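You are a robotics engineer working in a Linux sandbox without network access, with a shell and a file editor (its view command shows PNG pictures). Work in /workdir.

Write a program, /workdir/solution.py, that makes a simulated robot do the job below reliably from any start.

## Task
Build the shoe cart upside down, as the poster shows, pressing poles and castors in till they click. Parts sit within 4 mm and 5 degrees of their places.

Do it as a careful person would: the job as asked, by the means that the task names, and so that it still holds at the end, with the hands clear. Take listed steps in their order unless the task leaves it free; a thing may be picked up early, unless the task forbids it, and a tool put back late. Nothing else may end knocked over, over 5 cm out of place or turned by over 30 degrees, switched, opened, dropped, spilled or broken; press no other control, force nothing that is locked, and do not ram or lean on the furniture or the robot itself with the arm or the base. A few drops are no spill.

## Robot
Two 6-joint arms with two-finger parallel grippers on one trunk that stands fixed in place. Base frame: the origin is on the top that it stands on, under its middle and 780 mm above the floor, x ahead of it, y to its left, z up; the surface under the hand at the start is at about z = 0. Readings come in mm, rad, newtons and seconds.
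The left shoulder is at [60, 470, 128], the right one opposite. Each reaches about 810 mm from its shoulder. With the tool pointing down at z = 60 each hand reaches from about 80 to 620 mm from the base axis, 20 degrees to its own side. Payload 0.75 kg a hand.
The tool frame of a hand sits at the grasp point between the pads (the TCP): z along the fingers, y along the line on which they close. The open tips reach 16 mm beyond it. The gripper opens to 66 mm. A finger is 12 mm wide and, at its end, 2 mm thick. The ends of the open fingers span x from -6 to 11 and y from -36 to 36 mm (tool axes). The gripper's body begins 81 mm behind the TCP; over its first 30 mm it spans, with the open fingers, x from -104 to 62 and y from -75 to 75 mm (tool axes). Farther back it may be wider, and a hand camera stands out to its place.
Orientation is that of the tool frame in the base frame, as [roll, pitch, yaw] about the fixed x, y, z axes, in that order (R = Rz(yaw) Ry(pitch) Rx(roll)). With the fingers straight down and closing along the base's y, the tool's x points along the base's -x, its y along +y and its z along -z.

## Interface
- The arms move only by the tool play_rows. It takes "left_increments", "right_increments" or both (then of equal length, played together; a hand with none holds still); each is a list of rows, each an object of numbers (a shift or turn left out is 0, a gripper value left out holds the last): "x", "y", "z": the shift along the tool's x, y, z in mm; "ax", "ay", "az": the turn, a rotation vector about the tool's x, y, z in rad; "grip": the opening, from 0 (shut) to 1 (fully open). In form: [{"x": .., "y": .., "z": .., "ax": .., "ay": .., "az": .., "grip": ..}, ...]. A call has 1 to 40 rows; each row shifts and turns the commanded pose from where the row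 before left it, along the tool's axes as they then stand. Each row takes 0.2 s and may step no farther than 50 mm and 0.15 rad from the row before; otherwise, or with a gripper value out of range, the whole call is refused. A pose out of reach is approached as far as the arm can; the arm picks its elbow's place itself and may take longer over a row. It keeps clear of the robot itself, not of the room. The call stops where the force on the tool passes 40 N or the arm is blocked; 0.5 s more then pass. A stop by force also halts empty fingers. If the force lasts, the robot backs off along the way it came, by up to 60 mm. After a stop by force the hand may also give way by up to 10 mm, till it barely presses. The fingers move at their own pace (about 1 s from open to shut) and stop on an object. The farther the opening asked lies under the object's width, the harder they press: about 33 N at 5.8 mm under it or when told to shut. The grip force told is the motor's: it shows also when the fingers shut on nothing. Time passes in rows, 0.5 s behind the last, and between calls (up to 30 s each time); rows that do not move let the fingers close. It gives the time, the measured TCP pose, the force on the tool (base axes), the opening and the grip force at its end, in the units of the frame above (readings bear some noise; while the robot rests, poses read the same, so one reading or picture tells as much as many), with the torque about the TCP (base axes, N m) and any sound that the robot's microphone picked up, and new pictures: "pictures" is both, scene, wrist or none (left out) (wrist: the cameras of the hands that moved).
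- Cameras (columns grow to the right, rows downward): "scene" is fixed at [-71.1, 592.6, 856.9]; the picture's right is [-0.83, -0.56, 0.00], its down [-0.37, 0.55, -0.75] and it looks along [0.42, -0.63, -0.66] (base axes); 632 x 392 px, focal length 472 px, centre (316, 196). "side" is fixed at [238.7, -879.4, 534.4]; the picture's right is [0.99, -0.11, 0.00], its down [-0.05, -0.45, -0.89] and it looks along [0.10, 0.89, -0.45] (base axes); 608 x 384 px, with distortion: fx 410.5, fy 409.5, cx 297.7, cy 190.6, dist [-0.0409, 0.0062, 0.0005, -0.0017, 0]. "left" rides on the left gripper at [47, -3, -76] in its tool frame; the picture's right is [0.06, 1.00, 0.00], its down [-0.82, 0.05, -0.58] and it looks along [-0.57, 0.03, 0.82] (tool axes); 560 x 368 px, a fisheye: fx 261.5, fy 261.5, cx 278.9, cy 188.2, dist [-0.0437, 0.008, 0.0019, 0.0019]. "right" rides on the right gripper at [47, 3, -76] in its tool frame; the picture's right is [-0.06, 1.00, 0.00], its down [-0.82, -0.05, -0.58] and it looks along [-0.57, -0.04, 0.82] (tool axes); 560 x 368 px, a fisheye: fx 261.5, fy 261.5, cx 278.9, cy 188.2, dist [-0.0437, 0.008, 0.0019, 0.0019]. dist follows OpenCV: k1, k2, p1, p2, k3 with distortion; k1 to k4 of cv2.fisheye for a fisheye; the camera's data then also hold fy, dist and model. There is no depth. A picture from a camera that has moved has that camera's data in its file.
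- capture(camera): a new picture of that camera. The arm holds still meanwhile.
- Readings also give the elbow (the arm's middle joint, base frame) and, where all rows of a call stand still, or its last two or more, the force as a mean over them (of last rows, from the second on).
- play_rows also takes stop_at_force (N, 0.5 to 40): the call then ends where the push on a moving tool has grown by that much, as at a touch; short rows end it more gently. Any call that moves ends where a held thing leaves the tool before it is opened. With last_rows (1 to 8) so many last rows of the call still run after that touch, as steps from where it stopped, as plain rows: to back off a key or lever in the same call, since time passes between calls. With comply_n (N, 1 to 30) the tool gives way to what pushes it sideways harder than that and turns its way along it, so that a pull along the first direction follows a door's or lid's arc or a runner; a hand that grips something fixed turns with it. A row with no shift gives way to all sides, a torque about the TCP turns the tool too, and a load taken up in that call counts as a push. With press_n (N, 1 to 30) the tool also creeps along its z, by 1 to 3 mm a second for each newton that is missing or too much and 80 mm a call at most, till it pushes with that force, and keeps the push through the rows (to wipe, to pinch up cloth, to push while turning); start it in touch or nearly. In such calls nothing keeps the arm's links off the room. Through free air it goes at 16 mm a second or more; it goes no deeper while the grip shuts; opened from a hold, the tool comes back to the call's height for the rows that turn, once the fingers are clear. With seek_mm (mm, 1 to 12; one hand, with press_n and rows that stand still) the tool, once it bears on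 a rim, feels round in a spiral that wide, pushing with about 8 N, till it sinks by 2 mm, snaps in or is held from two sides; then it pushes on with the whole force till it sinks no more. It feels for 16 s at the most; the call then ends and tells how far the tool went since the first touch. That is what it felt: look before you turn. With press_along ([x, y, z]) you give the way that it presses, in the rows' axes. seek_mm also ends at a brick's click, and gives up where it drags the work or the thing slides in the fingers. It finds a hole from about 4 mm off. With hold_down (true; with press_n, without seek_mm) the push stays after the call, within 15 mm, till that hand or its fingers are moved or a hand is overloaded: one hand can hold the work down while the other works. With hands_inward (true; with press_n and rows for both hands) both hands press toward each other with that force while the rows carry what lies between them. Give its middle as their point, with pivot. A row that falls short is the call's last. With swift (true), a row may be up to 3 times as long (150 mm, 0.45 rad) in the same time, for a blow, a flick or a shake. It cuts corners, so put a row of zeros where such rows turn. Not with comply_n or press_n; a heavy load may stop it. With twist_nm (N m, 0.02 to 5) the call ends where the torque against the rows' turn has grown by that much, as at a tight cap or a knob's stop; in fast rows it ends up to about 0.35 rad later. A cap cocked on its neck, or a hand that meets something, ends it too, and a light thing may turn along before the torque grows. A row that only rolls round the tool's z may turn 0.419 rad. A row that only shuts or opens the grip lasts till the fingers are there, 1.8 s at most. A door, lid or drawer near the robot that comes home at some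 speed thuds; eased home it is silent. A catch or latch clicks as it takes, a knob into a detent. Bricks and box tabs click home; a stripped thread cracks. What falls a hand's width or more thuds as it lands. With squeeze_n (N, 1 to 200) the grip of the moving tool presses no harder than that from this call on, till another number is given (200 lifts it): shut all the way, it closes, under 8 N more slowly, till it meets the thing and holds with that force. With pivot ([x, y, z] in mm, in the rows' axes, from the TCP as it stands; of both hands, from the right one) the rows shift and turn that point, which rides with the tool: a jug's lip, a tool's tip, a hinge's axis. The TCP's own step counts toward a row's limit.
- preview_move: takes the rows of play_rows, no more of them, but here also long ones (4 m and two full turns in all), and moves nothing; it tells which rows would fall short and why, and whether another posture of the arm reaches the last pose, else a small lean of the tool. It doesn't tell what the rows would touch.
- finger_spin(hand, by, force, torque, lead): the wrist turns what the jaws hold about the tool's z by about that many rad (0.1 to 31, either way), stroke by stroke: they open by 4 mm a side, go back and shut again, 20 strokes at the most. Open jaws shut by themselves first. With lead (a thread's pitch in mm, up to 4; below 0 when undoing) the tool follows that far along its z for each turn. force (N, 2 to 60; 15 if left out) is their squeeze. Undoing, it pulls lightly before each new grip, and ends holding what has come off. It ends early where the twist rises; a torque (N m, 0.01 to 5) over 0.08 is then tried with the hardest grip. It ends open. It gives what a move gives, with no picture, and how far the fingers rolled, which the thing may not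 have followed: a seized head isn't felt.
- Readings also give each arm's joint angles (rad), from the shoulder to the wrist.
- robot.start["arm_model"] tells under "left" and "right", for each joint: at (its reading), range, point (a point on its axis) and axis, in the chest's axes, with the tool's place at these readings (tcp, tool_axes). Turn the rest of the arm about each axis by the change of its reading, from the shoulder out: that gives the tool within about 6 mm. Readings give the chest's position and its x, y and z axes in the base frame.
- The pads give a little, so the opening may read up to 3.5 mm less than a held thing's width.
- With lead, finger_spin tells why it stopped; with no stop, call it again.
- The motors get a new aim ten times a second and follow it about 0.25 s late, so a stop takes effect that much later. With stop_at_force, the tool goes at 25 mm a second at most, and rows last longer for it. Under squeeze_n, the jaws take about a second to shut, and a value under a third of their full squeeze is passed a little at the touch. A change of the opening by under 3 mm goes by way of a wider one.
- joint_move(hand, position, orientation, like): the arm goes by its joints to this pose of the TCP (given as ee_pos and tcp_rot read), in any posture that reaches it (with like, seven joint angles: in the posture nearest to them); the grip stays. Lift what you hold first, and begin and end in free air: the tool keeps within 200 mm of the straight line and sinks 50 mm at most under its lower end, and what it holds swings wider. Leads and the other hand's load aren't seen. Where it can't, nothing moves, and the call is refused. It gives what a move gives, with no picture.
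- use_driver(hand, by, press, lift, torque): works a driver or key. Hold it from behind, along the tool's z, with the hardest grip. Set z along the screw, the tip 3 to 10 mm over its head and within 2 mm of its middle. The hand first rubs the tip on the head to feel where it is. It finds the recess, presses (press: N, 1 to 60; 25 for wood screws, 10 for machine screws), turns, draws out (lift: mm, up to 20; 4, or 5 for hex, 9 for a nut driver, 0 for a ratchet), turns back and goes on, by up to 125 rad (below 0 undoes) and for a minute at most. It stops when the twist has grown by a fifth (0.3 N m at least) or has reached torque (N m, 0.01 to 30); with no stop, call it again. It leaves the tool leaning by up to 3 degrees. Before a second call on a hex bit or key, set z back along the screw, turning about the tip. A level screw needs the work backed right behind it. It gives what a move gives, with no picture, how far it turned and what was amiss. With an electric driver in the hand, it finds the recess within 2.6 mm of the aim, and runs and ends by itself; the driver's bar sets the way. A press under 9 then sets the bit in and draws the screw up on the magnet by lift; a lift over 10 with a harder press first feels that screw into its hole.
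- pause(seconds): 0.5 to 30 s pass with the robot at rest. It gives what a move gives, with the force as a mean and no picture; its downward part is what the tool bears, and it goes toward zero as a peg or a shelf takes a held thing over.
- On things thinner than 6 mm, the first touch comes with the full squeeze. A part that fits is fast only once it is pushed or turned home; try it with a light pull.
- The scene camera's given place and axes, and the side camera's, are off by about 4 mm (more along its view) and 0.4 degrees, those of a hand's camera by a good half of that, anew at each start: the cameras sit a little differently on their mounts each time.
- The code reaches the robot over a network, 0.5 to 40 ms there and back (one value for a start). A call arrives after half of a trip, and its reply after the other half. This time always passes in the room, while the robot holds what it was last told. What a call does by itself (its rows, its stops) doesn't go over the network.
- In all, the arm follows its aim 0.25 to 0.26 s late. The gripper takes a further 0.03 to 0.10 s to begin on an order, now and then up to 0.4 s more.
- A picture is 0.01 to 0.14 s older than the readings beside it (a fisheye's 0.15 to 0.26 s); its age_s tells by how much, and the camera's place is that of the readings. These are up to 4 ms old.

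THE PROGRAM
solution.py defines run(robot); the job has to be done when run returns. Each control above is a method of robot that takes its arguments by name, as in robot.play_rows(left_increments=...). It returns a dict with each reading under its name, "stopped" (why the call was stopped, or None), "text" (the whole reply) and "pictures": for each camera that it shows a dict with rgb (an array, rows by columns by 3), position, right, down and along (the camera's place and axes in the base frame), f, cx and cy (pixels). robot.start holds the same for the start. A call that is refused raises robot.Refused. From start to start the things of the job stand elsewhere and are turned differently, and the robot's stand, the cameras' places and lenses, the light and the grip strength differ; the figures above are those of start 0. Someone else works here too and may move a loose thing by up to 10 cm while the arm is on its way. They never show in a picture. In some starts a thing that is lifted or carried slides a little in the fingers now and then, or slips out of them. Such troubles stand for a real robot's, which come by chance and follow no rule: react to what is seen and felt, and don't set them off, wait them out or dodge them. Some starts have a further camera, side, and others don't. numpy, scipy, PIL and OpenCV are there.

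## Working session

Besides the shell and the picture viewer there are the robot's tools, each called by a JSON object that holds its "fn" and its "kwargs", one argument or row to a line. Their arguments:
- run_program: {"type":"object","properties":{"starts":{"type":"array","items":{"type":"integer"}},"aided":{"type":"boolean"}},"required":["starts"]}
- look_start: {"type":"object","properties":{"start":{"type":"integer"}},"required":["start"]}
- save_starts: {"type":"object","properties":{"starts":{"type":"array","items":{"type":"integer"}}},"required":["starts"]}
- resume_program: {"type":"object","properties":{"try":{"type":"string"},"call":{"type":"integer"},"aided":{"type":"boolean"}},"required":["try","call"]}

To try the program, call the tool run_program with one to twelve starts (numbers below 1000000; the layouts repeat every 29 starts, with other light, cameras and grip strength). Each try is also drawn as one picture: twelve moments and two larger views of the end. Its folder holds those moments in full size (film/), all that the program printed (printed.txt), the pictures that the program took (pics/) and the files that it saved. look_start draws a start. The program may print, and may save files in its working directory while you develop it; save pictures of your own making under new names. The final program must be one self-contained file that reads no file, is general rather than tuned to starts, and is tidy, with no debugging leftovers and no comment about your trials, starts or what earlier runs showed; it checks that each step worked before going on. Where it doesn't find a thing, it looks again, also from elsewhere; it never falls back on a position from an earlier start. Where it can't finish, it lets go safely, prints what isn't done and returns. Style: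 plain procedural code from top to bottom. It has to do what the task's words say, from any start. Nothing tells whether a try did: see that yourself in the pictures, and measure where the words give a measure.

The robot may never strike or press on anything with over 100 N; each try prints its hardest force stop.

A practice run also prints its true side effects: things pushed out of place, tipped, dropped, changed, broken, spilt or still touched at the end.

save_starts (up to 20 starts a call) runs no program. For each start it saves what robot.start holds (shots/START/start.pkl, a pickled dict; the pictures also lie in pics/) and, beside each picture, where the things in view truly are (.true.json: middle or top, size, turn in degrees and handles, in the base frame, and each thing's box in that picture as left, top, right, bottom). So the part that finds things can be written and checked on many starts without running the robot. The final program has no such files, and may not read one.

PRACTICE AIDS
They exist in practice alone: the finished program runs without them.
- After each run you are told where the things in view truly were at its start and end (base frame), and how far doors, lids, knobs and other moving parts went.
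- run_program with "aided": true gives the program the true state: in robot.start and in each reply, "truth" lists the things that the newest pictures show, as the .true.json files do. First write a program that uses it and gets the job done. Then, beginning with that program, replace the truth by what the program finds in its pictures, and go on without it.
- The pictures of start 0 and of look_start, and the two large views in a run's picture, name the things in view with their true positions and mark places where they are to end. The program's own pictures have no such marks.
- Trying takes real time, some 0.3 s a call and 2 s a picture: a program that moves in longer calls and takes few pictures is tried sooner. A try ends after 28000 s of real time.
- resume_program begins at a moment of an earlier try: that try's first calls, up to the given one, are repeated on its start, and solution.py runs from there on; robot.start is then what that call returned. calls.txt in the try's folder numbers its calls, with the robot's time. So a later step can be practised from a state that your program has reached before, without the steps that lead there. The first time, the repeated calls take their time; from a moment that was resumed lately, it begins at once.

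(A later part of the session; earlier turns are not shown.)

```bash
cd /workdir; cat src/60_vision.py
```

```text
# ---------------------------------------------------------------- pictures

def project(lens, points):
    """Pixels of points that are given in the camera's frame."""
    x, y, z = np.moveaxis(points, -1, 0)
    k = lens.get("dist")
    if lens.get("model") == "fisheye":
        radius = np.hypot(x, y) + 1e-9
        angle = np.arctan2(radius, z)
        scale = angle * np.polyval([*k[::-1], 1], angle * angle) / radius
        u, v = x * scale, y * scale
    else:
        u, v = (np.clip(a / np.maximum(z, 1), -1.3, 1.3) for a in (x, y))
        if k is not None:
            square = u * u + v * v
            scale = np.polyval([k[4], k[1], k[0], 1], square)
            u, v = (u * scale + 2 * k[2] * u * v + k[3] * (square + 2 * u * u),
                    v * scale + 2 * k[3] * u * v + k[2] * (square + 2 * v * v))
    return np.stack([lens["cx"] + lens["f"] * u, lens["cy"] + lens.get("fy", lens["f"]) * v], -1)


def sample(image, pixels):
    """The image's values between its pixels; 0 outside it."""
    flat = pixels.reshape(-1, 2).astype(np.float32)
    table = np.pad(flat, ((0, 512 - len(flat) % 512), (0, 0))).reshape(-1, 512, 2)
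    values = cv2.remap(image, table, None, cv2.INTER_LINEAR).reshape((-1,) + image.shape[2:])
    return values[:len(flat)].reshape(pixels.shape[:-1] + image.shape[2:])


def blur(image, sigma):
    return cv2.GaussianBlur(image, (0, 0), sigma)


def camera_pose(picture):
    u, _, v = np.linalg.svd(np.array([picture[k] for k in ("right", "down", "along")]).T)
    return frame(u @ v, picture["position"])


def silhouette(lens, solids, T, grow):
    """Where solids at the camera-frame pose T lie in the picture."""
    mask = np.zeros(lens["rgb"].shape[:2], np.uint8)
    share = np.linspace(0, 1, 5)[:, None, None]
    for solid in solids:
        points = solid.edges[:, 0] * share + solid.edges[:, 1] * (1 - share)
        pixels = project(lens, apply(T, points.reshape(-1, 3)))
        cv2.fillConvexPoly(mask, cv2.convexHull(pixels.round().astype(np.int32)), 1)
    return cv2.dilate(mask, cv2.getStructuringElement(cv2.MORPH_ELLIPSE, (2 * grow + 1,) * 2)) > 0


def free_area(hand, gap, tips_free=False):
    """The part of a hand camera's picture that shows neither its fingers nor the lens's rim."""
    lens, area = S.lenses[hand], np.zeros(S.lenses[hand]["rgb"].shape[:2], np.float32)
    rows, columns = np.indices(area.shape)
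    area[3:-3, 3:-3] = (np.hypot(columns - lens["cx"], rows - lens["cy"]) <= 272)[3:-3, 3:-3]
    fingers = finger_shape(round(gap)).solids[2 * tips_free:]
    return area * ~silhouette(lens, fingers, inv(S.mount[hand]), 12 if tips_free else 4)


def share_in_view(hand, gap, points):
    """How plainly the hand's camera sees points that are given in its frame, on the average."""
    return sample(blur(free_area(hand, gap), 6), project(S.lenses[hand], points)).mean(-1)


def make_view(camera, picture, tips_free=False):
    """A picture made ready for fitting, with the camera's pose and the arms that may hide things."""
    rgb = blur(picture["rgb"].astype(np.float32), .7)
    red, green, blue = np.moveaxis(rgb, -1, 0)
    hues = blur(np.dstack([2 * (red - blue), 3 * green - 1.5 * (red + blue)]), .7)
    view = Record(camera=camera, lens=picture, features=np.dstack([rgb.mean(2), hues]),
                  tints=np.log(rgb + 8) @ np.float32([[1 / 3, 1, -.5], [1 / 3, 0, 1], [1 / 3, -1, -.5]]),
                  level=blur(rgb.mean(2), 4) + 25, fields={}, usable=np.zeros(red.shape, np.float32),
                  pose=camera_pose(picture), spread=np.array([4, 4, 6, .007, .007, .007]),
                  arms=[b for hand in OTHER if hand != camera for b in arm_bodies(hand)])
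    view.usable[3:-3, 3:-3] = 1
    if camera in OTHER:
        view.q, view.pose = S.q[camera].copy(), tool(camera) @ S.mount[camera]
        view.spread = np.array([2, 2, 2, .008, .008, .008])
        view.usable = free_area(camera, opening(camera), tips_free)
    dx, dy = (cv2.Sobel(view.features, -1, *d) / 8 / view.level[..., None] for d in ((1, 0), (0, 1)))
    xx, xy, yy = (blur((a * b).sum(2), 1.2) * view.usable for a, b in ((dx, dx), (dx, dy), (dy, dy)))
    view.grain = np.dstack([xx - yy, 2 * xy]) / (xx + yy + .03 ** 2)[..., None]
    return view


def take(*cameras):
    """New views, taken once the arms have come to rest."""
    call("pause", seconds=.5)
    return [make_view(c, call("capture", camera=c)["pictures"][c]) for c in cameras]


def likeness(view, colour):
    """How much each pixel has the colour, from 0 to 1."""
    if colour not in view.fields:
        tints = np.maximum(view.tints - S.white_tint[view.camera], [DARKEST, -9, -9])
        view.fields[colour] = np.exp(-.3 * np.float32(((tints - colour[0]) / colour[1]) ** 2).sum(2) ** 1.5)
    return view.fields[colour]


def edge_field(view, colour, softness):
    """For each pixel the grain of the picture's edges, and the way in which the colour ends."""
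    if (colour, softness) not in view.fields:
        like = blur(likeness(view, colour), 1.2)
        fall = np.dstack([-.35 * cv2.Sobel(like, -1, *d) * view.usable for d in ((1, 0), (0, 1))])
        view.fields[colour, softness] = blur(np.dstack([view.grain, fall]), softness)
    return view.fields[colour, softness]


# ---------------------------------------------------------------- fitting shapes to edges

def hidden(bodies, eye, points):
    """Which of the points have one of the bodies between them and the eye."""
    result = np.zeros(len(points), bool)
    length = norm(points - eye, axis=1)
    rays = (points - eye) / length[:, None]
    for form, T in bodies:
        origin, local = (eye - T[:3, 3]) @ T[:3, :3], rays @ T[:3, :3]
        for solid in form.solids:
            middle = solid.middle - origin
            near = np.flatnonzero(middle @ middle - (local @ middle) ** 2 < solid.radius ** 2)
            if len(near):
                slope = local[near] @ solid.planes[:, :3].T + 1e-9
                depth = -(solid.planes[:, :3] @ origin + solid.planes[:, 3] + .15) / slope
                enter = np.where(slope < 0, depth, 0).max(1)
                leave = np.where(slope > 0, depth, np.inf).min(1)
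                result[near] |= (enter < leave) & (enter < length[near] - 1)
    return result


def contour(form, eye):
    """Points on the shape's edges that face the eye, and the steps along them, anticlockwise."""
    pieces = [form.lines[(unit(eye - form.lines[:, 0]) * form.lines[:, 2]).sum(1) > .12, :2]]
    for solid in form.solids:
        one, two = (((eye - solid.edges[:, 0]) * solid.edges[:, k]).sum(1) > 0 for k in (2, 3))
        ends = solid.edges[(one != two) | (one & two & solid.crease), :2]
        inward = (np.cross(ends[:, 1] - ends[:, 0], eye - ends[:, 0]) * (solid.middle - ends[:, 0])).sum(1)
        pieces.append(np.where(inward[:, None, None] < 0, ends, ends[:, ::-1]))
    a, b = np.vstack(pieces).transpose(1, 0, 2)
    count = np.maximum(1, np.round(norm(b - a, axis=1) / form.step)).astype(int)
    k = np.repeat(np.arange(len(a)), count)
    along = ((b - a) / count[:, None])[k]
    return a[k] + along * (np.arange(len(k)) - (np.cumsum(count) - count)[k] + .5)[:, None], along


def edges(view, camera, bodies, others):
    """The bodies' edge points that the camera sees: in space, in the picture, normals, weights."""
    eye, points, along = camera[:3, 3], [], []
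    for form, T in bodies:
        p, a = contour(form, (eye - T[:3, 3]) @ T[:3, :3])
        points.append(apply(T, p))
        along.append(a @ T[:3, :3].T)
    points, along = np.vstack(points), np.vstack(along)
    local = apply(inv(camera), points)
    pixels = project(view.lens, local)
    tangent = (project(view.lens, local + .02 * along @ camera[:3, :3]) - pixels) * 50
    seen = (sample(view.usable, pixels) > .9) & (local[:, 2] > 5) & (norm(tangent, axis=1) > .2)
    seen[seen] = ~hidden(bodies + others + view.arms, eye, points[seen])
    return (points[seen], pixels[seen], unit(tangent[seen])[:, ::-1] * [-1, 1],
            np.minimum(norm(tangent[seen], axis=1) / 4, 1))


def nearest_edge(view, pixels, normals, span):
    """How far along each normal the picture has an edge, and how clear that is."""
    offsets = steps(-span - 1.5, span + 1.5, .5)
    line = pixels[:, None] + normals[:, None] * offsets[:, None]
    side = normals[:, None, ::-1] * [1, -1]
    values = sum(sample(view.features, line + k * side) for k in (-1, 0, 1)) / 3
    slope = norm(values[:, 4:] - values[:, :-4], axis=2) / 2
    slope *= (sample(view.usable, line[:, 2:-2]) > .9) / (sample(view.level, pixels)[:, None] + 1e-3)
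    before, here, after, offsets = slope[:, :-2], slope[:, 1:-1], slope[:, 2:], offsets[3:-3]
    peak = (here >= before) & (here > after) & (here > .012)
    best = (peak * here / (here + .08) * np.exp(-1.4 * (offsets / span) ** 2)).argmax(1)
    a, b, c, found = (m[np.arange(len(best)), best] for m in (before, here, after, peak))
    offset = offsets[best] + .25 * (a - c) / np.minimum(a - 2 * b + c, -1e-6)
    return found * offset, found * b / (b + .04)


def thing(parts, pivot, spread, pose=None):
    """Parts that move as one in a fit, about the pivot and by about the spread along its axes."""
    move = np.eye(4) if pose is None else pose @ inv(place_of(parts[0]))
    return Record(parts=parts, pose=pivot, spread=np.array(spread, float),
                  bodies=[(SHAPES[p.kind], inv(pivot) @ move @ place_of(p)) for p in parts])


def placed(item, pose):
    return [(form, pose @ T) for form, T in item.bodies]


def bystanders(things):
    """The bodies that are not being fitted, but may hide those that are."""
    fitted = {id(part) for item in things for part in item.parts}
    return [body(part) for part in S.parts if id(part) not in fitted]


def fit(views, things, spans=(6, 4, 3, 2, 2)):
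    """Adjust the cameras and the things together till the things' edges lie on the pictures'.

    Gives the cameras' and the things' new poses, each first part's pose, how much of each thing's
    outline was found (and, by view, found and expected) and the covariance of the adjustments.
    """
    items, n, others = views + things, len(views), bystanders(things)
    spread = np.array([item.spread for item in items])
    x, prior = np.zeros(spread.size), np.eye(spread.size)
    poses, tally = np.array([item.pose for item in items]), np.zeros((n, len(things), 2))
    for span in spans:
        rows, bodies = [], [placed(item, T) for item, T in zip(things, poses[n:])]
        for i, j in np.ndindex(n, len(things)):
            view, rest_of = views[i], sum(bodies[:j] + bodies[j + 1:], others)
            points, pixels, normals, weight = edges(view, poses[i], bodies[j], rest_of)
            offset, clear = nearest_edge(view, pixels, normals, span)
            tally[i, j] = weight @ (clear * np.exp(-offset ** 2 / 2)), weight.sum()
            local = apply(inv(poses[i]), points)
            nudged = project(view.lens, local[:, None] + .01 * np.eye(3)) - pixels[:, None]
            pull = (nudged * normals[:, None]).sum(2) * 100 @ poses[i, :3, :3].T
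            slopes = np.zeros((len(points),) + spread.shape)
            for k, sign in ((i, -1), (n + j, 1)):
                moment = np.cross(points - poses[k, :3, 3], pull)
                slopes[:, k] = sign * np.c_[pull @ poses[k, :3, :3], moment @ poses[k, :3, :3]]
            rows.append(((slopes * spread).reshape(len(points), x.size), offset, weight * clear))
        slopes, offset, weight = (np.concatenate(column) for column in zip(*rows))
        change = 0 * x
        for scale in np.maximum(span / np.array([1, 2, 3.5, 3.5]), .6):
            trust = weight / ((1 + ((offset - slopes @ change) / scale) ** 2) * (1 + span / 4)) ** 2
            information = slopes.T @ (slopes * trust[:, None]) + prior
            change = np.linalg.solve(information, slopes.T @ (trust * offset) - x)
        x, poses = x + change, poses @ twist(change.reshape(-1, 6) * spread)
    found, expected = tally.sum(0).T
    return Record(cameras=poses[:n], poses=poses[n:], tally=tally, effort=x @ x,
                  places=[T @ item.bodies[0][1] for item, T in zip(things, poses[n:])],
                  scores=found / (expected + 3),
                  covariance=inv(information) * np.outer(spread, spread))


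def agreement(views, item, moves, softness=.1, count=100):
    """How well the thing's outline suits edges and colours after each of the given small moves."""
    total, weights = np.zeros(len(moves)), 3
    bodies, others = placed(item, item.pose), bystanders([item])
    for view, colour in product(views, {form.colour: None for form, _ in bodies}):
        own = [b for b in bodies if b[0].colour == colour]
        points, _, normals, weight = edges(view, view.pose, own, bodies + others)
        some = slice(None, None, len(points) // count + 1)
        x, y = normals[some].T
        pixels = project(view.lens, apply(inv(view.pose) @ moves, points[some]))
        field = sample(edge_field(view, colour, softness), pixels)
        expected = np.c_[x * x - y * y, 2 * x * y, x, y] * weight[some, None] * some.step
        total += field.reshape(len(moves), -1) @ expected.ravel()
        weights += weight.sum()
    return total / weights


def about(pivot, offsets):
    """Moves by the given shifts and turns in the pivot's frame."""
    return pivot @ twist(offsets) @ inv(pivot)


def aligned(view, item, span):
    """The view with its hand turned at the wrist, by up to span, so that it best suits the thing."""
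    turns = grid([0], [0], [0], *[steps(-span, span, .011)] * 2, steps(-span, span, .02))
    wrist = backed(view.pose @ inv(S.mount[view.camera]), HAND_LENGTH)
    moves = about(frame(view.pose[:3, :3], wrist[:3, 3]), turns[norm(turns, axis=1) <= span])
    best = moves[agreement([view], item, moves, 2.5).argmax()]
    return Record(**{**vars(view), "pose": inv(best) @ view.pose})


def search(views, item, company=(), seeds=3):
    """The best fit of a thing that may lie off by its whole spread, along with other things."""
    offsets = np.zeros((1, 6))
    for scale, softness in ((1, 2.5), (.35, 1.2), (.12, .1)):
        parents = offsets[np.arange(1000) % len(offsets)]
        tries = np.vstack([offsets, parents + S.random.normal(size=(1000, 6)) * item.spread * scale])
        merit = agreement(views, item, about(item.pose, tries), softness)
        merit -= .002 * ((tries / item.spread) ** 2).sum(1)
        offsets = []
        while len(offsets) < 12 and merit.max() > -np.inf:
            offsets.append(tries[merit.argmax()])
            merit[norm((tries - offsets[-1]) / item.spread, axis=1) < scale + .2] = -np.inf
        offsets = np.array(offsets)
    starts = [item] + [Record(**{**vars(item), "pose": item.pose @ twist(x)}) for x in offsets[:seeds]]
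    return max((fit(views, [start, *company]) for start in starts), key=lambda f: f.scores.sum())


# ---------------------------------------------------------------- choosing where to look from

def look_at(hand, point, distance, elevations=(50, 90), unlike=(), show=None, novelty=None, avoid=()):
    """Bring a hand's camera to where it sees the point, from another side than the given eyes
    and clear of the bodies to avoid. Gives the view, or None."""
    n, draw = 5000, S.random.uniform
    show = point + grid(*[(-20, 20)] * 3) if show is None else show
    lengths = distance * draw(.85, 1.5, n)
    T = (at(point) @ rz(draw(-np.pi, np.pi, n)) @ ry(np.pi / 2 + draw(*elevations, n) * DEG)
         @ shift(z=-lengths) @ rz(draw(-np.pi, np.pi, n)) @ rx(draw(-12, 12, n) * DEG)
         @ ry(draw(12, 50, n) * DEG) @ at(-S.mount[hand][:3, 3]))
    q, possible = posture(hand, T)
    q, cameras, lengths = q[possible], T[possible] @ S.mount[hand], lengths[possible]
    eyes = cameras[:, :3, 3]
    cost = 2.5 * lengths / distance + .5 * strain(q) + sweep(q, S.q[hand]) / 900
    cost += 6 * (1 - share_in_view(hand, opening(hand), apply(inv(cameras), show)))
    cost += novelty(q) if novelty else 0
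    for eye in unlike:
        cost += 3 * (unit(eyes - point) @ unit(eye - point)) ** 2
    best, blocks = [], obstacles(hand) + blocks_of(avoid)
    for some in np.array_split(cost.argsort(), 5):
        if len(best) < 25 and len(some):
            room = arm_clearance(hand, q[some], opening(hand), blocks, S.held[hand], True)
            best = [*best, *some[room > S.margin]][:25]
    screens = FIXTURES + arm_bodies(OTHER[hand])
    screens += [body(p) for p in S.parts if norm(middle_of(p) - point) > 30]
    probes = point + 11 * np.vstack([np.eye(3)[:2], -np.eye(3)[:2], [0, 0, 0]])
    best.sort(key=lambda k: cost[k] + 3 * hidden(screens, eyes[k], probes).mean())
    for k in best[:3]:
        try:
            travel(hand, q[k])
            return take(hand)[0]
        except Trouble as trouble:
            print("looking from elsewhere:", trouble)
    return None
```

```bash
cd /workdir; cat src/70_find.py src/75_calibrate.py src/78_survey.py
```

```text
# ---------------------------------------------------------------- finding things by colour

# How each kind looks from above as it lies: heights, half length, half width, free margin.
FOOTPRINT = {"white shelf": ((24,), 180, 115, 15), "blue shelf": ((24,), 180, 115, 15),
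             "pole": ((10, 28), 130, 7, 12), "sleeve": ((14, 25, 36), 11, 11, 14),
             "castor": ((26, 44, 62), 18, 18, 18)}
CELL = 3
TABLE_X, TABLE_Y = steps(21, 750, CELL), steps(-621, 621, CELL)


def open_area(view):
    """The picture's parts that show neither its rim nor an arm nor what stands up from the cart."""
    if "open" not in view.fields:
        screens = view.arms + [body(p) for p in S.parts if p.on == "cart" and p is not S.blue]
        masks = [silhouette(view.lens, form.solids, inv(view.pose) @ T, 2) for form, T in screens]
        view.fields["open"] = view.usable * ~np.any(masks, 0)
    return view.fields["open"]


def tints_at(view, points):
    pixels = project(view.lens, apply(inv(view.pose), points))
    return sample(view.tints, pixels)[sample(open_area(view), pixels) > .9]


def colour_at(view, colour, points):
    pixels = project(view.lens, apply(inv(view.pose), points))
    return sample(likeness(view, colour) * open_area(view), pixels)


def guess_white(view):
    """Tell from the table's wood how white will look to this camera."""
    tints = tints_at(view, grid(TABLE_X[30:-10:4], TABLE_Y[::4], [0]))
    wood = tints[tints[:, 1] >= np.percentile(tints[:, 1], 60)]
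    S.white_tint[view.camera] = np.median(wood, 0) - WOOD[0]


def learn_white(views):
    """Note how the white shelf looks in one camera's views."""
    deck = apply(S.white.pose, grid(steps(-140, 140, 20), steps(-80, 40, 20), [20]))
    S.white_tint[views[0].camera] = np.median(np.vstack([tints_at(v, deck) for v in views]), 0)


def colour_plan(colour, views, height):
    """How much the level at that height has the colour, seen from above."""
    points = grid(TABLE_X, TABLE_Y, [height]).reshape(len(TABLE_X), len(TABLE_Y), 3)
    total, weights = 3e-10, 1e-9
    for view in views:
        pixels = project(view.lens, apply(inv(view.pose), points))
        rays = points - view.pose[:3, 3]
        sharpness = view.lens["f"] * rays[..., 2] / (rays ** 2).sum(2)
        weight = sample(open_area(view), pixels) * sharpness ** 4
        total, weights = total + weight * sample(likeness(view, colour), pixels), weights + weight
    return np.float32(total / weights)


def spots(kind, views, count, known=(), floor=0):
    """Places, with a heading, where the floor has a patch like that kind, off the known blocks.
    The floor is the table, or else the fitted blue shelf at the height given."""
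    heights, length, width, margin = FOOTPRINT[kind]
    heights = floor + np.array(heights)
    cells, count_out = grid(TABLE_X, TABLE_Y, [24]), int((np.hypot(length, width) + margin) / CELL)
    side = CELL * steps(-count_out, count_out, 1)
    plans = [colour_plan(SHAPES[kind].colour, views, height) for height in heights]
    response, best = np.zeros(len(cells)), np.zeros((len(cells), 2))
    for yaw in steps(-90, 88, 2) * DEG if length > width else [0]:
        x, y, _ = np.abs(apply(rz(-yaw), grid(side, side, [0]))).T.reshape(3, len(side), -1)
        out = np.maximum(x - length, y - width) if length > width else np.hypot(x, y) - width
        inside, around = out <= 0, (out > margin / 3) & (out < margin)
        kernel = inside / inside.sum() - around / around.sum()
        for height, plan in zip(heights, plans):
            here = cv2.filter2D(plan, -1, kernel, borderType=cv2.BORDER_CONSTANT).ravel()
            best[here > response], response = (height, yaw), np.maximum(here, response)
    cells[:, 2], result = best[:, 0], []
    response[clearance(np.c_[cells, 0 * response][:, None], known) < 5] = 0
    if floor and kind in DRUMS:
        response[(np.abs(apply(inv(S.white.pose), cells)[:, :2]) > (180, 115)).any(1)] = 0
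    while len(result) < count and response.max() > .12:
        result.append(at(cells[response.argmax()]) @ rz(best[response.argmax(), 1]))
        x, y, _ = np.abs(apply(inv(result[-1]), cells)).T
        response[(x < length + margin) & (y < width + margin)] = 0
    return result


def held_still(view):
    return Record(**{**vars(view), "spread": view.spread / 50})


def find_shelf(shelf, views):
    """Find a shelf on the table. It is level, unless it would then run into the other one."""
    other, fits = blocks_of([body(S.blue if shelf is S.white else S.white)]), []
    for spot in spots(shelf.kind, views, 2):
        pose = raised(spot, -spot[2, 3])
        found = search(views, thing([shelf], pose, (8, 8, .5, .002, .002, .03), pose))
        if shelf is S.blue and clearance(balls_at(SHAPES[shelf.kind], found.places[0]), other) < -6:
            pose = raised(found.places[0], 14)
            found = search(views, thing([shelf], pose, (8, 8, 3, .08, .04, .03), pose))
        fits.append(found)
    best = max(fits, key=lambda f: f.tally[..., 0].sum(), default=None)
    if not best or best.scores[0] < .35:
        return False
    shelf.pose = best.places[0]
    return True


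def find_cart(base, views):
    """Find the white shelf with all that is fitted to it, by its uppermost shelf."""
    kind, floor = ("blue shelf", SEAT["blue shelf"]) if S.blue.on == "cart" else (base.kind, 0)
    parts = [base] + [p for p in S.parts if p.on == "cart"]
    poses = [base.pose] + [raised(spot, -spot[2, 3]) for spot in spots(kind, views, 2, floor=floor)]
    best = max((search(views, thing(parts, T, (8, 8, 2, .002, .002, .03), T)) for T in poses),
               key=lambda f: f.tally[..., 0].sum())
    if best.scores[0] > .4:
        base.pose = best.places[0]
    return best.scores[0] > .4


def with_pose(view, pose):
    return Record(**{**vars(view), "pose": pose})


def lone(part, form, pose, spread=(6, .2)):
    """A shape at a pose that stands for the part in a fit."""
    return Record(parts=[part], pose=pose, spread=np.repeat(spread, 3), bodies=[(form, np.eye(4))])


def find_drum(part, spot, views):
    """The best fits of a small part's main cylinder near the spot, whichever way it points."""
    drum, guesses = DRUMS[part.kind][0], []
    shifts = grid(steps(-16, 16, 2), steps(-16, 16, 2), (-12, 0, 12))
    tilts = (0, 1), (90, 10), (18, 6), (36, 12), (54, 16), (72, 18)
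    for tilt, count in tilts[:2] if (part.kind, part.on) == ("sleeve", "table") else tilts:
        for yaw in np.arange(count) * (180 if tilt == 90 else 360) / count:
            item = lone(part, drum, at(spot) @ rz(yaw * DEG) @ ry(tilt * DEG))
            merit, offsets = 0, []
            for view in views:
                moves = shifts @ view.pose[:3, :3].T
                suits = agreement([view], item, at(moves), 1.8, 60) - (norm(moves, axis=1) / 90) ** 2
                merit, offsets = merit + suits.max(), offsets + [moves[suits.argmax()]]
            guesses.append((merit, item.pose, np.array(offsets)))
    fits = []
    for _, pose, offsets in sorted(guesses, key=lambda g: -g[0])[:4]:
        rays = [unit(spot + offset - view.pose[:3, 3]) for offset, view in zip(offsets, views)]
        across = np.array([np.eye(3) - .85 * np.outer(ray, ray) for ray in rays])
        common = np.linalg.solve(across.sum(0), np.einsum("nij,nj->i", across, offsets))
        shifted = [with_pose(view, at(a @ (common - offset)) @ view.pose)
                   for view, a, offset in zip(views, across, offsets)]
        fits.append(judged(shifted, lone(part, drum, at(common) @ pose), (5, 4, 3)))
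    return sorted(fits, key=lambda f: -f.merit)


def coverage(views, form, pose):
    """How much of its colour a shape covers, less what it covers of others, per view in cm^2."""
    total = 0
    for view in views:
        local = inv(view.pose) @ pose
        if ("cover", form.colour) not in view.fields:
            like = likeness(view, form.colour)
            view.fields["cover", form.colour] = np.clip(5 * like - 1, -1, 1) * open_area(view)
        inside = silhouette(view.lens, form.solids[:3], local, 0)
        pixel = norm(apply(local, [form.solids[0].middle])) / view.lens["f"]
        total += view.fields["cover", form.colour][inside].sum() * pixel ** 2
    return total / 100 / len(views)


def judged(views, item, spans=(5, 4, 3, 2, 2)):
    """A fit of one thing, with the adjusted views and a merit that counts edges and colour."""
    found = fit(views, [item], spans)
    found.views = [with_pose(view, T) for view, T in zip(views, found.cameras)]
    suits = agreement(found.views, with_pose(item, found.poses[0]), np.eye(4)[None])[0]
    found.merit = (found.scores[0] + suits) / 2
    return found


def loose(part, pose, slack=6, turn=.15):
    """A part that may lie off the pose every way."""
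    spread = {"pole": (slack, slack, 2 * slack, turn / 3, turn / 3, 1e-4),
              "sleeve": (slack, slack, slack, turn, turn, 1e-4)}.get(part.kind, np.repeat([slack, turn], 3))
    return thing([part], pose @ shift(z=MIDDLE[part.kind]), spread, pose)


def recognise(part, spot, views):
    """The best fit of a small part however it lies near the spot, and its lead over other poses."""
    form, inside, fits = SHAPES[part.kind], DRUMS[part.kind][1], []
    for drum in find_drum(part, spot, views)[:2]:
        turns = grid((0, 180), steps(0, 345, 15)) * DEG if part.kind == "castor" else np.zeros((1, 2))
        poses = drum.poses[0] @ rx(turns[:, 0]) @ rz(turns[:, 1]) @ inv(inside)
        suits = np.array([coverage(drum.views, form, T) - 9 * (T[2, 3] < -10) for T in poses])
        fits += [judged(drum.views, loose(part, T)) for T in poses[(-suits).argsort()[:8]]]
    outline = np.array([f.tally[..., 1].sum() + 1 for f in fits])
    ranks = np.array([(f.merit - .4) * length / outline.mean() + coverage(f.views, form, f.places[0]) / 20
                      for f, length in zip(fits, outline)])
    best = fits[ranks.argmax()]
    unlike = [norm(untwist(inv(best.places[0]) @ f.places[0])[3:]) > 25 * DEG for f in fits]
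    best.lead = ranks.max() - ranks[unlike].max(initial=0) if part.kind == "castor" else 1
    return best


def find_pole(pole, spot, views):
    """The best fit of a pole that is seen at the spot, at any height. Its tip is at the dark end."""
    tip, spread = grid([0], [0], steps(265, 305, 5)), (3, 3, 10, .015, .015, 1e-4)
    ray = spot[:3, 3] - min((view.pose[:3, 3] for view in views), key=lambda eye: norm(eye - spot[:3, 3]))
    fits = []
    for height, way in product(FOOTPRINT["pole"][0], (1, -1)):
        pose = at(ray * (height - spot[2, 3]) / ray[2]) @ spot @ ry(way * 90 * DEG) @ shift(z=-130)
        found = search(views, thing([pole], pose @ shift(z=154), spread, pose), seeds=1)
        fits.append(judged(views, thing([pole], found.poses[0], spread, found.places[0]), (2, 2)))
        points = apply(found.places[0], tip)
        dark = np.array([(colour_at(v, BLACK, points).sum(), len(tints_at(v, points))) for v in views]).sum(0)
        fits[-1].merit += .4 * (dark[0] + .5) / (dark[1] + 2) - .4
    return max(fits, key=lambda f: f.merit)


# ---------------------------------------------------------------- calibration

def measure_mount(hand):
    """Find where the hand's camera really sits, from how it sees the open fingers."""
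    view = make_view(hand, S.reply["pictures"][hand], tips_free=True)
    guess_white(view)
    tips = []
    for x, y in ((0, 0), (2, 0), (-2, 0), (0, 2), (0, -2)):
        fingers = Record(parts=[], pose=tool(hand) @ shift(x, y), spread=np.repeat([1.5, 1e-4], 3),
                         bodies=[(finger_shape(round(opening(hand))), np.eye(4))])
        tips.append(fit([held_still(view)], [fingers], (5, 4, 3, 2, 2)))
    best = max(tips, key=lambda f: f.scores[0])
    S.mount[hand] = inv(best.poses[0]) @ best.cameras[0]


def sightings_in(view, doubt):
    """The shelves' poses as a hand's camera sees them, and how to weigh errors of these."""
    view.pose = true_pose(view.camera, view.q) @ S.mount[view.camera]
    both = thing([S.white, S.blue], S.white.pose, np.full(6, 1e-4))
    free = Record(**{**vars(aligned(view, both, doubt)), "spread": np.repeat([10, .05], 3)})
    free.pose, result = fit([free], [both], (10, 8, 6, 4)).cameras[0], []
    for shelf in both.parts:
        found = fit([held_still(free)], [thing([shelf], shelf.pose, np.repeat([10, .04], 3))])
        if found.scores[0] > .55 and found.tally[0, 0, 0] > 35:
            covariance = 6 * found.covariance[6:, 6:] + np.diag(np.repeat([1.3, .004], 3) ** 2)
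            result.append(Record(view=view, shelf=shelf, seen=inv(found.cameras[0]) @ found.places[0],
                                 weights=np.linalg.cholesky(inv(covariance)).T))
    view.fields.clear()
    return result


def solve_arms(sightings, guesses):
    """The arms' errors and the shelves' poses that best explain the sightings."""
    shelves = [S.white, S.blue]
    corners = np.c_[SOCKETS, np.zeros(4)]
    spread = np.r_[ERROR_SPREAD, ERROR_SPREAD, np.tile([7, 7, 15, .1, .1, .02], 2)]
    joints = np.array([s.view.q for s in sightings])
    left = np.array([s.view.camera == "left" for s in sightings])[:, None, None]
    which = [int(s.shelf is S.blue) for s in sightings]
    seen, weights = (np.array([vars(s)[k] for s in sightings]) for k in ("seen", "weights"))

    def unpack(x):
        x = x * spread
        return dict(left=x[:18], right=x[18:36]), np.array(guesses) @ twist(x[36:].reshape(2, 6))

    def misfit(x):
        errors, poses = unpack(x)
        cameras = np.where(left, *[true_pose(h, joints, errors[h]) @ S.mount[h] for h in OTHER])
        off = np.einsum("nij,nj->ni", weights, untwist(inv(cameras @ seen) @ poses[which]))
        off /= (1 + (off ** 2).sum(1, keepdims=True) / 30) ** .35
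        heights = np.sort(apply(poses, corners)[..., 2], axis=1)
        heights[:, 2:] /= (1 + heights[:, 2:] ** 2) ** .45  # one side may rest on something
        return np.r_[x, off.ravel(), heights.ravel()]

    S.errors, poses = unpack(least_squares(misfit, 0 * spread, max_nfev=12).x)
    for shelf, pose in zip(shelves, poses):
        shelf.pose = pose


def find_shelves():
    """Find both shelves roughly in the fixed camera's picture, with the arms out of its way."""
    table = grid(steps(150, 600, 50), steps(-150, 450, 50), [20])
    for camera in [c for c in ("scene", "side", "scene") if c in S.cameras]:
        eye = np.array(S.robot.start["pictures"][camera]["position"])
        for hand in OTHER:
            asides = REST + grid(steps(-1.5, 0, .3), (-.5, 0, .4), [0], [0], [0], [0])
            asides = asides[arm_clearance(hand, asides, 66, obstacles(hand), None, True) > S.margin]
            travel(hand, min(asides, key=lambda q: hidden(arm_bodies(hand, q), eye, table).mean()
                             + sweep(q, S.q[hand]) / 20000))
        view = take(camera)[0]
        guess_white(view)
        if all(find_shelf(shelf, [held_still(view)]) for shelf in (S.white, S.blue, S.white)):
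            learn_white([view])
            return
    raise Trouble("the shelves were not found")


def calibrate():
    """Let each arm look at the shelves from many postures, to learn how its readings err."""
    guesses, views, sightings = [S.white.pose, S.blue.pose], {hand: [] for hand in OTHER}, []
    bosses = np.vstack([apply(T, np.c_[SOCKETS, np.full(4, SHELF_TOP)]) for T in guesses])
    for hand, share in (("left", .5), ("right", .15)):
        point, tried = middle_of(S.white) * (1 - share) + middle_of(S.blue) * share, []

        def novelty(q):
            apart = [norm((q - p) * [1, 1, 1, 1, 1.5, .6], axis=1) for p in tried]
            return -2.5 * np.min(apart, 0).clip(0, 1.5) if tried else 0

        while len(views[hand]) < 6 and len(tried) < 12:
            known = len(views[hand]) >= 2
            S.margin = 26 if known else 38
            view = look_at(hand, point, 330, (25, 85) if known else (50, 80),
                           show=bosses[:8 if hand == "left" else 4], novelty=novelty)
            tried.append(S.q[hand])
            found = sightings_in(view, .09 if known else .15) if view else []
            if found:
                views[hand].append(view)
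                sightings += found
                solve_arms(sightings, guesses)
        if len(views[hand]) < 4:
            raise Trouble(f"the {hand} arm could not be calibrated")
        rest(hand)
    solve_arms([s for hand in OTHER for v in views[hand] for s in sightings_in(v, .03)], guesses)
    for hand in OTHER:
        learn_white(views[hand])
    S.margin = 18


# ---------------------------------------------------------------- searching the table

# Where the hands look for parts: beside the shelves first, then over the rest of the table.
FIRST_LOOKS = [(190, -100), (400, -100), (610, -100), (610, -310), (400, -310), (190, -310)]
MORE_LOOKS = [(330, -250), (500, -200), (550, -500), (330, -500), (610, 110), (400, 110), (170, 110),
              (200, 310), (400, 310), (600, 300)]
TOP_DECK = 288  # the height of the fitted blue shelf's deck


def of_kind(kind, on=None):
    return [part for part in S.parts if part.kind == kind and on in (None, part.on)]


def forget(part):
    S.parts = [p for p in S.parts if p is not part]


def best_views(views, point):
    """Up to three views that show what is round the point well."""
    def quality(view):
        local = apply(inv(view.pose), point + grid(*[(-18, 18)] * 3))
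        return sample(open_area(view), project(view.lens, local)).mean() ** 2 / norm(local.mean(0))

    return sorted((v for v in views if quality(v) > .001), key=quality, reverse=True)[:3]


def close_look(point, eyes=()):
    """A view from near by, with whichever hand is free and gets there."""
    hands = sorted(OTHER, key=lambda hand: norm(SHOULDER[hand][:3, 3] - point))
    views = (look_at(hand, point, 150, (40, 90), eyes) for hand in hands if not S.held[hand])
    return next((view for view in views if view), None)


def known_blocks(but=None):
    bodies = [body(p) for p in S.parts if p.kind != "rack" and p is not but]
    return blocks_of(FIXTURES + bodies) + ROOM[1:2]


def inspect(part):
    """Look at a small part from several sides till its pose is sure. Gives the fit, or None."""
    point, views, found = (part.pose @ DRUMS[part.kind][1])[:3, 3], [], None
    for _ in range(4):
        view = close_look(point, [v.pose[:3, 3] for v in views])
        views += [view] if view else []
        if len(views) >= 2 or (views and not view):
            near = [T[:3, 3] for T in spots(part.kind, views, 3, known_blocks(part), TOP_DECK * (point[2] > 200))
                    if 8 < norm(T[:3, 3] - point) < 50]
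            found = max((recognise(part, p, views) for p in [point] + near[:1]), key=lambda f: f.merit)
            if found.merit < .45 or (found.merit > .65 and found.lead > .04) or not view:
                break
    return found if found and found.merit > .55 else None


def is_free(part):
    """Whether the part's middle lies outside all other things that are known."""
    return clearance(np.r_[middle_of(part), 0][None], known_blocks(part)) > 4


def add_found(kind, views):
    """Note the parts of a kind that the views show and that are not known yet."""
    part, finds = Record(kind=kind, on="table", pose=np.eye(4)), []
    for floor in (0, TOP_DECK) if S.blue.on == "cart" else (0,):
        for spot in spots(kind, views, 7 - len(of_kind(kind)), known_blocks(), floor):
            near = best_views(views, spot[:3, 3])
            if near:
                finds.append(find_pole(part, spot, views) if kind == "pole"
                             else recognise(part, spot[:3, 3], near))
    for found in sorted(finds, key=lambda f: -f.merit):
        part.pose = found.places[0]
        if len(of_kind(kind)) < 4 and found.merit > (.65 if kind == "pole" else .42) and is_free(part):
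            doubtful = kind != "pole" and (found.merit < .7 or len(found.views) < 2)
            found = inspect(part) if doubtful else found
            part.pose = found.places[0] if found else part.pose
            if found and is_free(part):
                new_part(kind, part.pose).inspected = doubtful


def add_rack(views):
    poles = np.array([p.pose @ shift(z=154) for p in of_kind("pole", "table")])
    x, y, _ = np.median(poles[:, :3, 2], 0)
    rack = new_part("rack", at(np.r_[np.median(poles[:, :2, 3], 0), 28]) @ rz(np.arctan2(y, x)))
    found = search(views, thing([rack], rack.pose, (4, 3, .5, .001, .001, .01)))
    if found.scores[0] > .25:
        rack.pose = found.places[0]


def survey(kinds, near=None):
    """Search till four parts of each kind are known, beginning near the given point."""
    looks, views = [np.array([x, y, 15.]) for x, y in FIRST_LOOKS + MORE_LOOKS], []
    if near is not None:
        looks.sort(key=lambda point: norm(point[:2] - near[:2]))
        looks.insert(0, np.r_[near[:2], 15])
        if S.blue.on == "cart":
            looks.insert(1, middle_of(S.blue))
    for k, point in enumerate(looks):
        hand = "left" if point[1] > 60 else "right"
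        if not S.held[OTHER[hand]]:
            rest(OTHER[hand])
        view = look_at(hand, point, 250, (50 if point[2] < 200 else 25, 90),
                       show=point + grid(*[(-100, 0, 100)] * 2, [0]))
        views += [view] if view else []
        if view and (near is not None or k + 1 >= len(FIRST_LOOKS)):
            for kind in [kind for kind in kinds if len(of_kind(kind)) < 4]:
                add_found(kind, views)
                for one in views:
                    one.fields.clear()
                if len(of_kind("pole", "table")) == 4 and not of_kind("rack"):
                    add_rack(views)
            if all(len(of_kind(kind)) == 4 for kind in kinds):
                break
```

```bash
cd /workdir; cat src/80_grips.py src/82_pick.py
```

```text
# ---------------------------------------------------------------- ways to hold a part

def grips(kind, centres, angles, depth, width, cost=0, firm=True):
    """Tool poses in a part's frame. A centre's y is the line of closing, its z the way of approach.

    The centre lies depth beyond the TCP. Only a firm grip serves to fit the part.
    """
    poses = [C @ ry(angle * DEG) @ rz(flip) @ shift(x=-3, z=-depth)
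             for C, angle, flip in product(np.reshape(centres, (-1, 4, 4)), angles, (0, np.pi))]
    return [Record(pose=T, width=width, cost=cost, firm=firm) for T in poses
            if clearance(balls_at(SHAPES[kind], inv(T)), PALM.blocks) > 10]


def across(heights):
    return shift(z=heights) @ ry(90 * DEG)


def round_wheels(angles):
    return AXLE @ rz((np.array(angles) - 90) * DEG)


GRIPS = {
    "pole": (grips("pole", across(140), (-40, -20, 0, 20, 40), 4, 16)
             + grips("pole", across([105, 175]), (-40, -20, 0, 20, 40), 4, 16, .6)
             + grips("pole", across(140), (-20, 0, 20), 11, 16, 1.2)),
    "sleeve": (grips("sleeve", across(17), (0, 20, 40, 60), 8, 22)
               + grips("sleeve", across(26), (-30, -15, 0, 15, 25, 35, 45, 60), 8, 22, .2)
               + grips("sleeve", across(26), (75, 90), 6, 22, .2)
               + grips("sleeve", shift(z=17) @ rx(90 * DEG), (0,), 9, 34, 1, False)),
    "castor": (grips("castor", shift(3, 0, 46), steps(40, 200, 20), 3, 35)
               + grips("castor", shift(11.7, 0, 46), steps(-150, 30, 30), 1, 35, 2, False)
               + grips("castor", round_wheels([-45, -30, -15, 0]), steps(0, 340, 20), 6, 43, .3)
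               + grips("castor", round_wheels([-75, -60, 15]), steps(0, 340, 20), 6, 43, 1.2, False)
               + grips("castor", rz(steps(0, 330, 30) * DEG) @ across(9), (0, -30, -60), 10, 8, 1.5, False))}
SPINS, END_OVER_END = rz(steps(0, 345, 15) * DEG), shift(z=34) @ rx(np.pi)
# The turns that leave a part as it was, and those that it may be fitted with.
ALIKE = {"pole": SPINS, "sleeve": np.vstack([SPINS, SPINS @ END_OVER_END]), "castor": SPINS[:1]}
FITTING = {**ALIKE, "castor": SPINS}
# How high in the cart each part's lower end sits, and how far it slides to get there.
SEAT = {"pole": 8, "blue shelf": 268, "sleeve": 302, "castor": 321}
ENTRY = {"pole": 26, "blue shelf": 48, "sleeve": 14, "castor": 15}
HOPELESS = 40  # a cost above that of any way that is possible
SPARE = 16  # by how much the fingers open wider than the part


def column(records, name):
    return np.array([vars(record)[name] for record in records])


def present_grip(part):
    return Record(pose=inv(part.pose), width=part.grip.width, cost=0, firm=part.grip.firm)


def seat_of(kind, corner):
    return S.white.pose @ shift(*SOCKETS[corner], SEAT[kind])


def tightness(room):
    return np.where(room > -1.5, 2.5 * np.clip(1 - room / 8, 0, None) ** 2, np.inf)


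def way_costs(hand, kind, some_grips, stations, blocks):
    """By grip and turn, the cost of passing through tool poses given by station, grip and turn."""
    q, possible = posture(hand, np.array(stations))
    possible = possible.all(0) & (sweep(q, q[0]).max(0) < 300)
    costs, widths = np.full(possible.shape, np.inf), column(some_grips, "width")
    holds = inv(column(some_grips, "pose"))
    for width in np.unique(widths[possible.any(1)]):
        i, j = np.nonzero(possible & (widths == width)[:, None])
        wide, narrow = (tightness(arm_clearance(hand, q[:, i, j], width + spare, blocks).min(0))
                        for spare in (SPARE, SPARE / 2))
        own = tightness(forearm_clearance(hand, q[:, i, j], kind, holds[i]).min(0) - 10)
        costs[i, j] = strain(q[:, i, j]).max(0) + np.minimum(wide, narrow + 1) + own
    return costs + column(some_grips, "cost")[:, None]


def picking_costs(hand, part, more_blocks=()):
    T = part.pose @ ALIKE[part.kind] @ column(GRIPS[part.kind], "pose")[:, None]
    stations = [T, backed(T, 25), backed(T, 60), raised(T, 45)]
    costs = way_costs(hand, part.kind, GRIPS[part.kind], stations, [*obstacles(but=part), *more_blocks])
    return costs + .5 * (1 + T[..., 2, 2])


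def fitting_costs(hand, kind, some_grips, corner):
    """Grips are the better the more plainly the hand's own camera sees the part meet its seat."""
    seat, holds = seat_of(kind, corner), column(some_grips, "pose")
    T = seat @ FITTING[kind] @ holds[:, None]
    costs = way_costs(hand, kind, some_grips, [T, backed(T, 45), raised(T, ENTRY[kind] + 30)], obstacles())
    cameras, widths = holds @ S.mount[hand], column(some_grips, "width")
    dip = np.arcsin(unit(cameras[:, :3, 3])[:, 2]) / DEG
    mouth, seen = apply(inv(cameras), grid((-6, 6), (-6, 6), (0, -10, -22))), 0 * dip
    for width in np.unique(widths):
        seen[widths == width] = share_in_view(hand, width, mouth[widths == width])
    usable = column(some_grips, "firm") & (seen > .6)
    return costs + np.where(usable, 6 * (1 - seen) + ((dip - 38) / 40) ** 2, np.inf)[:, None]


def taking_costs(kind, held):
    """By grip and turn, how tightly the other hand's fingers pass those that hold the part."""
    T = inv(held.pose) @ ALIKE[kind] @ column(GRIPS[kind], "pose")[:, None]
    costs, widths = np.full(T.shape[:2], np.inf), column(GRIPS[kind], "width")
    for width in np.unique(widths):
        some = (T[..., 2, 2] < .05) & (widths == width)[:, None]
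        if some.any():
            room = np.min([clearance(balls_at(finger_shape(width + mine), backed(T[some], back)),
                                     finger_shape(held.width + its).blocks, 14)
                           for mine, back, its in ((0, 0, 0), (0, 0, SPARE), (SPARE, 0, 0), (SPARE, 15, 0))], 0)
            costs[some] = np.where(room > 4.5, ((14 - room) / 6) ** 2 + 1.5 * (1 + T[some][:, 2, 2]) ** 2, np.inf)
    return costs + column(GRIPS[kind], "cost")[:, None] + 2.5


@lru_cache(None)
def taking_table(kind):
    return np.array([taking_costs(kind, held).min(1) for held in GRIPS[kind]])


def finishing_costs(kind, corner):
    """By hand and grip, the cost of getting a held part fitted, with up to three hand-overs."""
    costs = {hand: fitting_costs(hand, kind, GRIPS[kind], corner).min(1) for hand in OTHER}
    for _ in range(3):
        costs = {hand: np.minimum(costs[hand], (taking_table(kind) + costs[OTHER[hand]]).min(1))
                 for hand in OTHER}
    return costs


def cheapest_pick(part, picking, onward):
    """The cost, hand, grip and turn of the best way to pick a part up and go on with it."""
    costs = np.array([picking[hand] + onward[hand][:, None] for hand in OTHER])
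    side, i, j = np.unravel_index(costs.argmin(), costs.shape)
    return min(costs.min(), HOPELESS), list(OTHER)[side], GRIPS[part.kind][i], ALIKE[part.kind][j]


def best_pick(parts, onwards):
    """The part, hand and grip for the first corner that leave good parts for the other corners.
    For each corner, onwards gives the costs of going on with each grip."""
    table = []
    for part in parts:
        picking = {hand: picking_costs(hand, part) for hand in OTHER}
        for costs in picking.values():
            costs += part.misses * (1 + 2 * S.random.random(costs.shape))
        table.append([cheapest_pick(part, picking, onward) for onward in onwards])
    orders = [order for order in permutations(range(len(parts))) if order and table[order[0]][0][0] < HOPELESS]
    if not orders:
        raise Trouble("no part is found that can be picked up")
    first = min(orders, key=lambda order: sum(table[k][n][0] for n, k in enumerate(order)))[0]
    _, hand, grip, turn_alike = table[first][0]
    parts[first].pose = parts[first].pose @ turn_alike
    return parts[first], hand, grip


# ---------------------------------------------------------------- picking up and handing over

def own_view(hand):
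    """A new view whose camera counts as being just where its arm says."""
    return held_still(take(hand)[0])


def registered(view, item):
    """The view with its camera moved so that the thing, where it is known to be, suits the picture."""
    found = search([held_still(view)], item)
    return with_pose(view, item.pose @ inv(found.poses[0]) @ view.pose), found.scores[0]


def in_fingers(part, slack=1):
    """A held part, which may have slid or turned between the pads."""
    return thing([part], tool(part.on), slack * np.array([3, .7, 3, .015, .07, .015]))


def check_hold(hand):
    """Make sure that the hand still holds its part; else that is lost, somewhere below."""
    part = S.held[hand]
    if opening(hand) < part.grip.width / 2:
        lose(part)
        raise Trouble(f"the {part.kind} slipped out of the {hand} hand")


def set_free(part, pose):
    """Note that the part is in no hand any more, and where it is now."""
    S.held = {hand: None if held is part else held for hand, held in S.held.items()}
    part.on, part.pose = "table", pose


def lose(part):
    """Note that the part has to be looked for, beginning where it last was."""
    S.last_seen[part.kind] = middle_of(part)
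    set_free(part, place_of(part))
    if part is not S.blue:
        forget(part)


def look_in_hand(part):
    """See how the part sits between the fingers."""
    hand, view = part.on, own_view(part.on)
    check_hold(hand)
    found = search([view], in_fingers(part))
    if found.scores[0] < .5:
        found = max(found, search([view], in_fingers(part, 3), seeds=6), key=lambda f: f.scores[0])
    part.pose = inv(tool(hand)) @ found.places[0]


def grasp(hand, part, grip):
    """Shut the fingers and make sure that they hold the part as they should."""
    set_fingers(hand, 0)
    if not -5 < opening(hand) - grip.width < 4:
        set_fingers(hand, grip.width + SPARE)
        withdraw(hand)
        raise Trouble(f"the {hand} hand did not get hold of the {part.kind}")
    S.held[hand], part.on, part.pose, part.grip = part, hand, inv(grip.pose), grip


def withdraw(hand, length=45):
    glide(hand, backed(tool(hand), length), 12)


def open_for(hand, T, width, blocks):
    """Open the fingers for a part of that width, less wide where things stand close."""
    q = reach(hand, np.array([T, backed(T, 25)]))
    wide, narrow = (arm_clearance(hand, q, width + spare, blocks).min() for spare in (SPARE, SPARE / 2))
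    set_fingers(hand, width + (SPARE if wide > min(narrow - 1, 3) else SPARE / 2))


def approach(hand, grip, locate):
    """Bring the open fingers round a part, led by looks that tell its pose as this arm sees it."""
    for back in (40, 32, 32):
        goal = locate() @ grip.pose
        off = norm(apply(inv(tool(hand)), [goal[:3, 3]])[0, :2])
        if back < 40 and off < 3.5:
            break
        glide(hand, backed(goal, back), 12)
        q, onward = reach(hand, backed(goal, np.array([back, back - 4])))
        settle(hand, q, np.where(onward > q, 1, -1), jacobian(hand, q), 1.5)
    glide(hand, goal, 7)


def pick(part, hand, grip):
    def locate():
        found = search([own_view(hand)], loose(part, part.pose, 6, .06))
        if found.scores[0] < .45:
            lose(part)
            raise Trouble(f"the {part.kind} is not where it was")
        part.pose = found.places[0]
        return part.pose

    part.misses += 1
    rest(OTHER[hand])
    open_for(hand, part.pose @ grip.pose, grip.width, obstacles(but=part))
    travel(hand, reach(hand, backed(part.pose @ grip.pose, 60)))
    approach(hand, grip, locate)
    part.inspected = False
    grasp(hand, part, grip)
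    glide(hand, raised(tool(hand), 45), 8)
    look_in_hand(part)


def meeting(part, grip):
    """Postures for the giver and, a little short of the part, the taker; or None."""
    giver, taker, n = part.on, OTHER[part.on], 8000
    T = frame(Rotation.random(n, S.random).as_matrix(), S.random.uniform((150, -220, 130), (480, 280, 520), (n, 3)))
    G = T @ part.pose @ grip.pose
    given, possible = posture(giver, np.array([T, backed(T, 45)]))
    taken, also = posture(taker, np.array([G, backed(G, 65)]))
    some = np.flatnonzero(possible.all(0) & also.all(0) & (sweep(*given) < 200) & (sweep(*taken) < 250))
    costs = 2 * (strain(given).max(0) + strain(taken).max(0)) + sweep(given[0], S.q[giver]) / 900 + T[:, 2, 3] / 250
    blocks = obstacles(but=part)
    some = some[(arm_clearance(giver, given[:, some], opening(giver), blocks, part, True).min(0) > 25)
                & (arm_clearance(taker, taken[:, some], 66, blocks, None, True).min(0) > 25)]
    for k in some[costs[some].argsort()][:60]:
        bulk = blocks_of(arm_bodies(giver, given[0, k])[:2] + [(PALM, T[k])])
        if arm_clearance(taker, taken[:, k], grip.width + SPARE, bulk).min() > 10:
            return given[0, k], taken[1, k]
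    return None


def hand_over(part, costs):
    """Pass the part to the other hand, by the cheapest grip for which the two can meet."""
    giver, taker, kind = part.on, OTHER[part.on], part.kind
    for i, j in np.c_[np.unravel_index(costs.argsort(None)[:12], costs.shape)]:
        grip = Record(**{**vars(GRIPS[kind][i]), "pose": ALIKE[kind][j] @ GRIPS[kind][i].pose})
        postures = costs[i, j] < np.inf and meeting(part, grip)
        if postures:
            break
    else:
        raise Trouble(f"no way to hand the {kind} over")

    def locate():
        view, item = take(taker)[0], loose(part, place_of(part), 7, .04)
        found = fit([registered(view, item)[0]], [loose(part, place_of(part), .2, .002)])
        if found.scores[0] < .4:
            raise Trouble(f"the {taker} hand does not see the {kind}")
        return view.pose @ inv(found.cameras[0]) @ found.places[0]

    rest(taker)
    set_fingers(taker, grip.width + SPARE)
    travel(giver, postures[0])
    look_in_hand(part)
    travel(taker, postures[1])
    width = part.grip.width
    approach(taker, grip, locate)
    grasp(taker, part, grip)
    S.held[giver] = None
    relax(giver)
    set_fingers(giver, width + SPARE)
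    withdraw(giver)
    look_in_hand(part)


def put_down(part):
    """Lay a held small part on a free place of the table, clear of the cart and the shelf's way."""
    hand, form, n = part.on, SHAPES[part.kind], 40000
    T = frame(Rotation.random(n, S.random).as_matrix(), S.random.uniform((110, -380, 0), (560, 400, 0), (n, 3)))
    T = T[T[:, 2, 2] < -.3]
    balls = balls_at(form, T @ part.pose)
    T = raised(T, 3 - (balls[..., 2] - balls[..., 3]).min(1))
    blocks = obstacles(hand) + (built_cart() if part.kind in DRUMS else [])
    needed = [moved(S.white.pose, block((-205, 205), (-140, 600 if S.blue.on == "table" else 140), (0, 99)))]
    T = T[clearance(balls_at(form, T @ part.pose), blocks[1:] + needed) > 20]
    q, possible = posture(hand, np.array([T, raised(T, 70), backed(T, 45)]))
    heights = (T @ part.pose @ shift(z=MIDDLE[part.kind]))[:, 2, 3]
    for k in np.where(possible.all(0), heights + 5 * strain(q[0]), np.inf).argsort()[:300]:
        if possible[:, k].all() and arm_clearance(hand, q[:, k], opening(hand) + SPARE, blocks).min() > 3:
            travel(hand, q[1, k])
            glide(hand, T[k], 8)
            set_fingers(hand, part.grip.width + SPARE)
            lose(part)
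            return withdraw(hand)
    raise Trouble(f"no place to lay the {part.kind} down")
```

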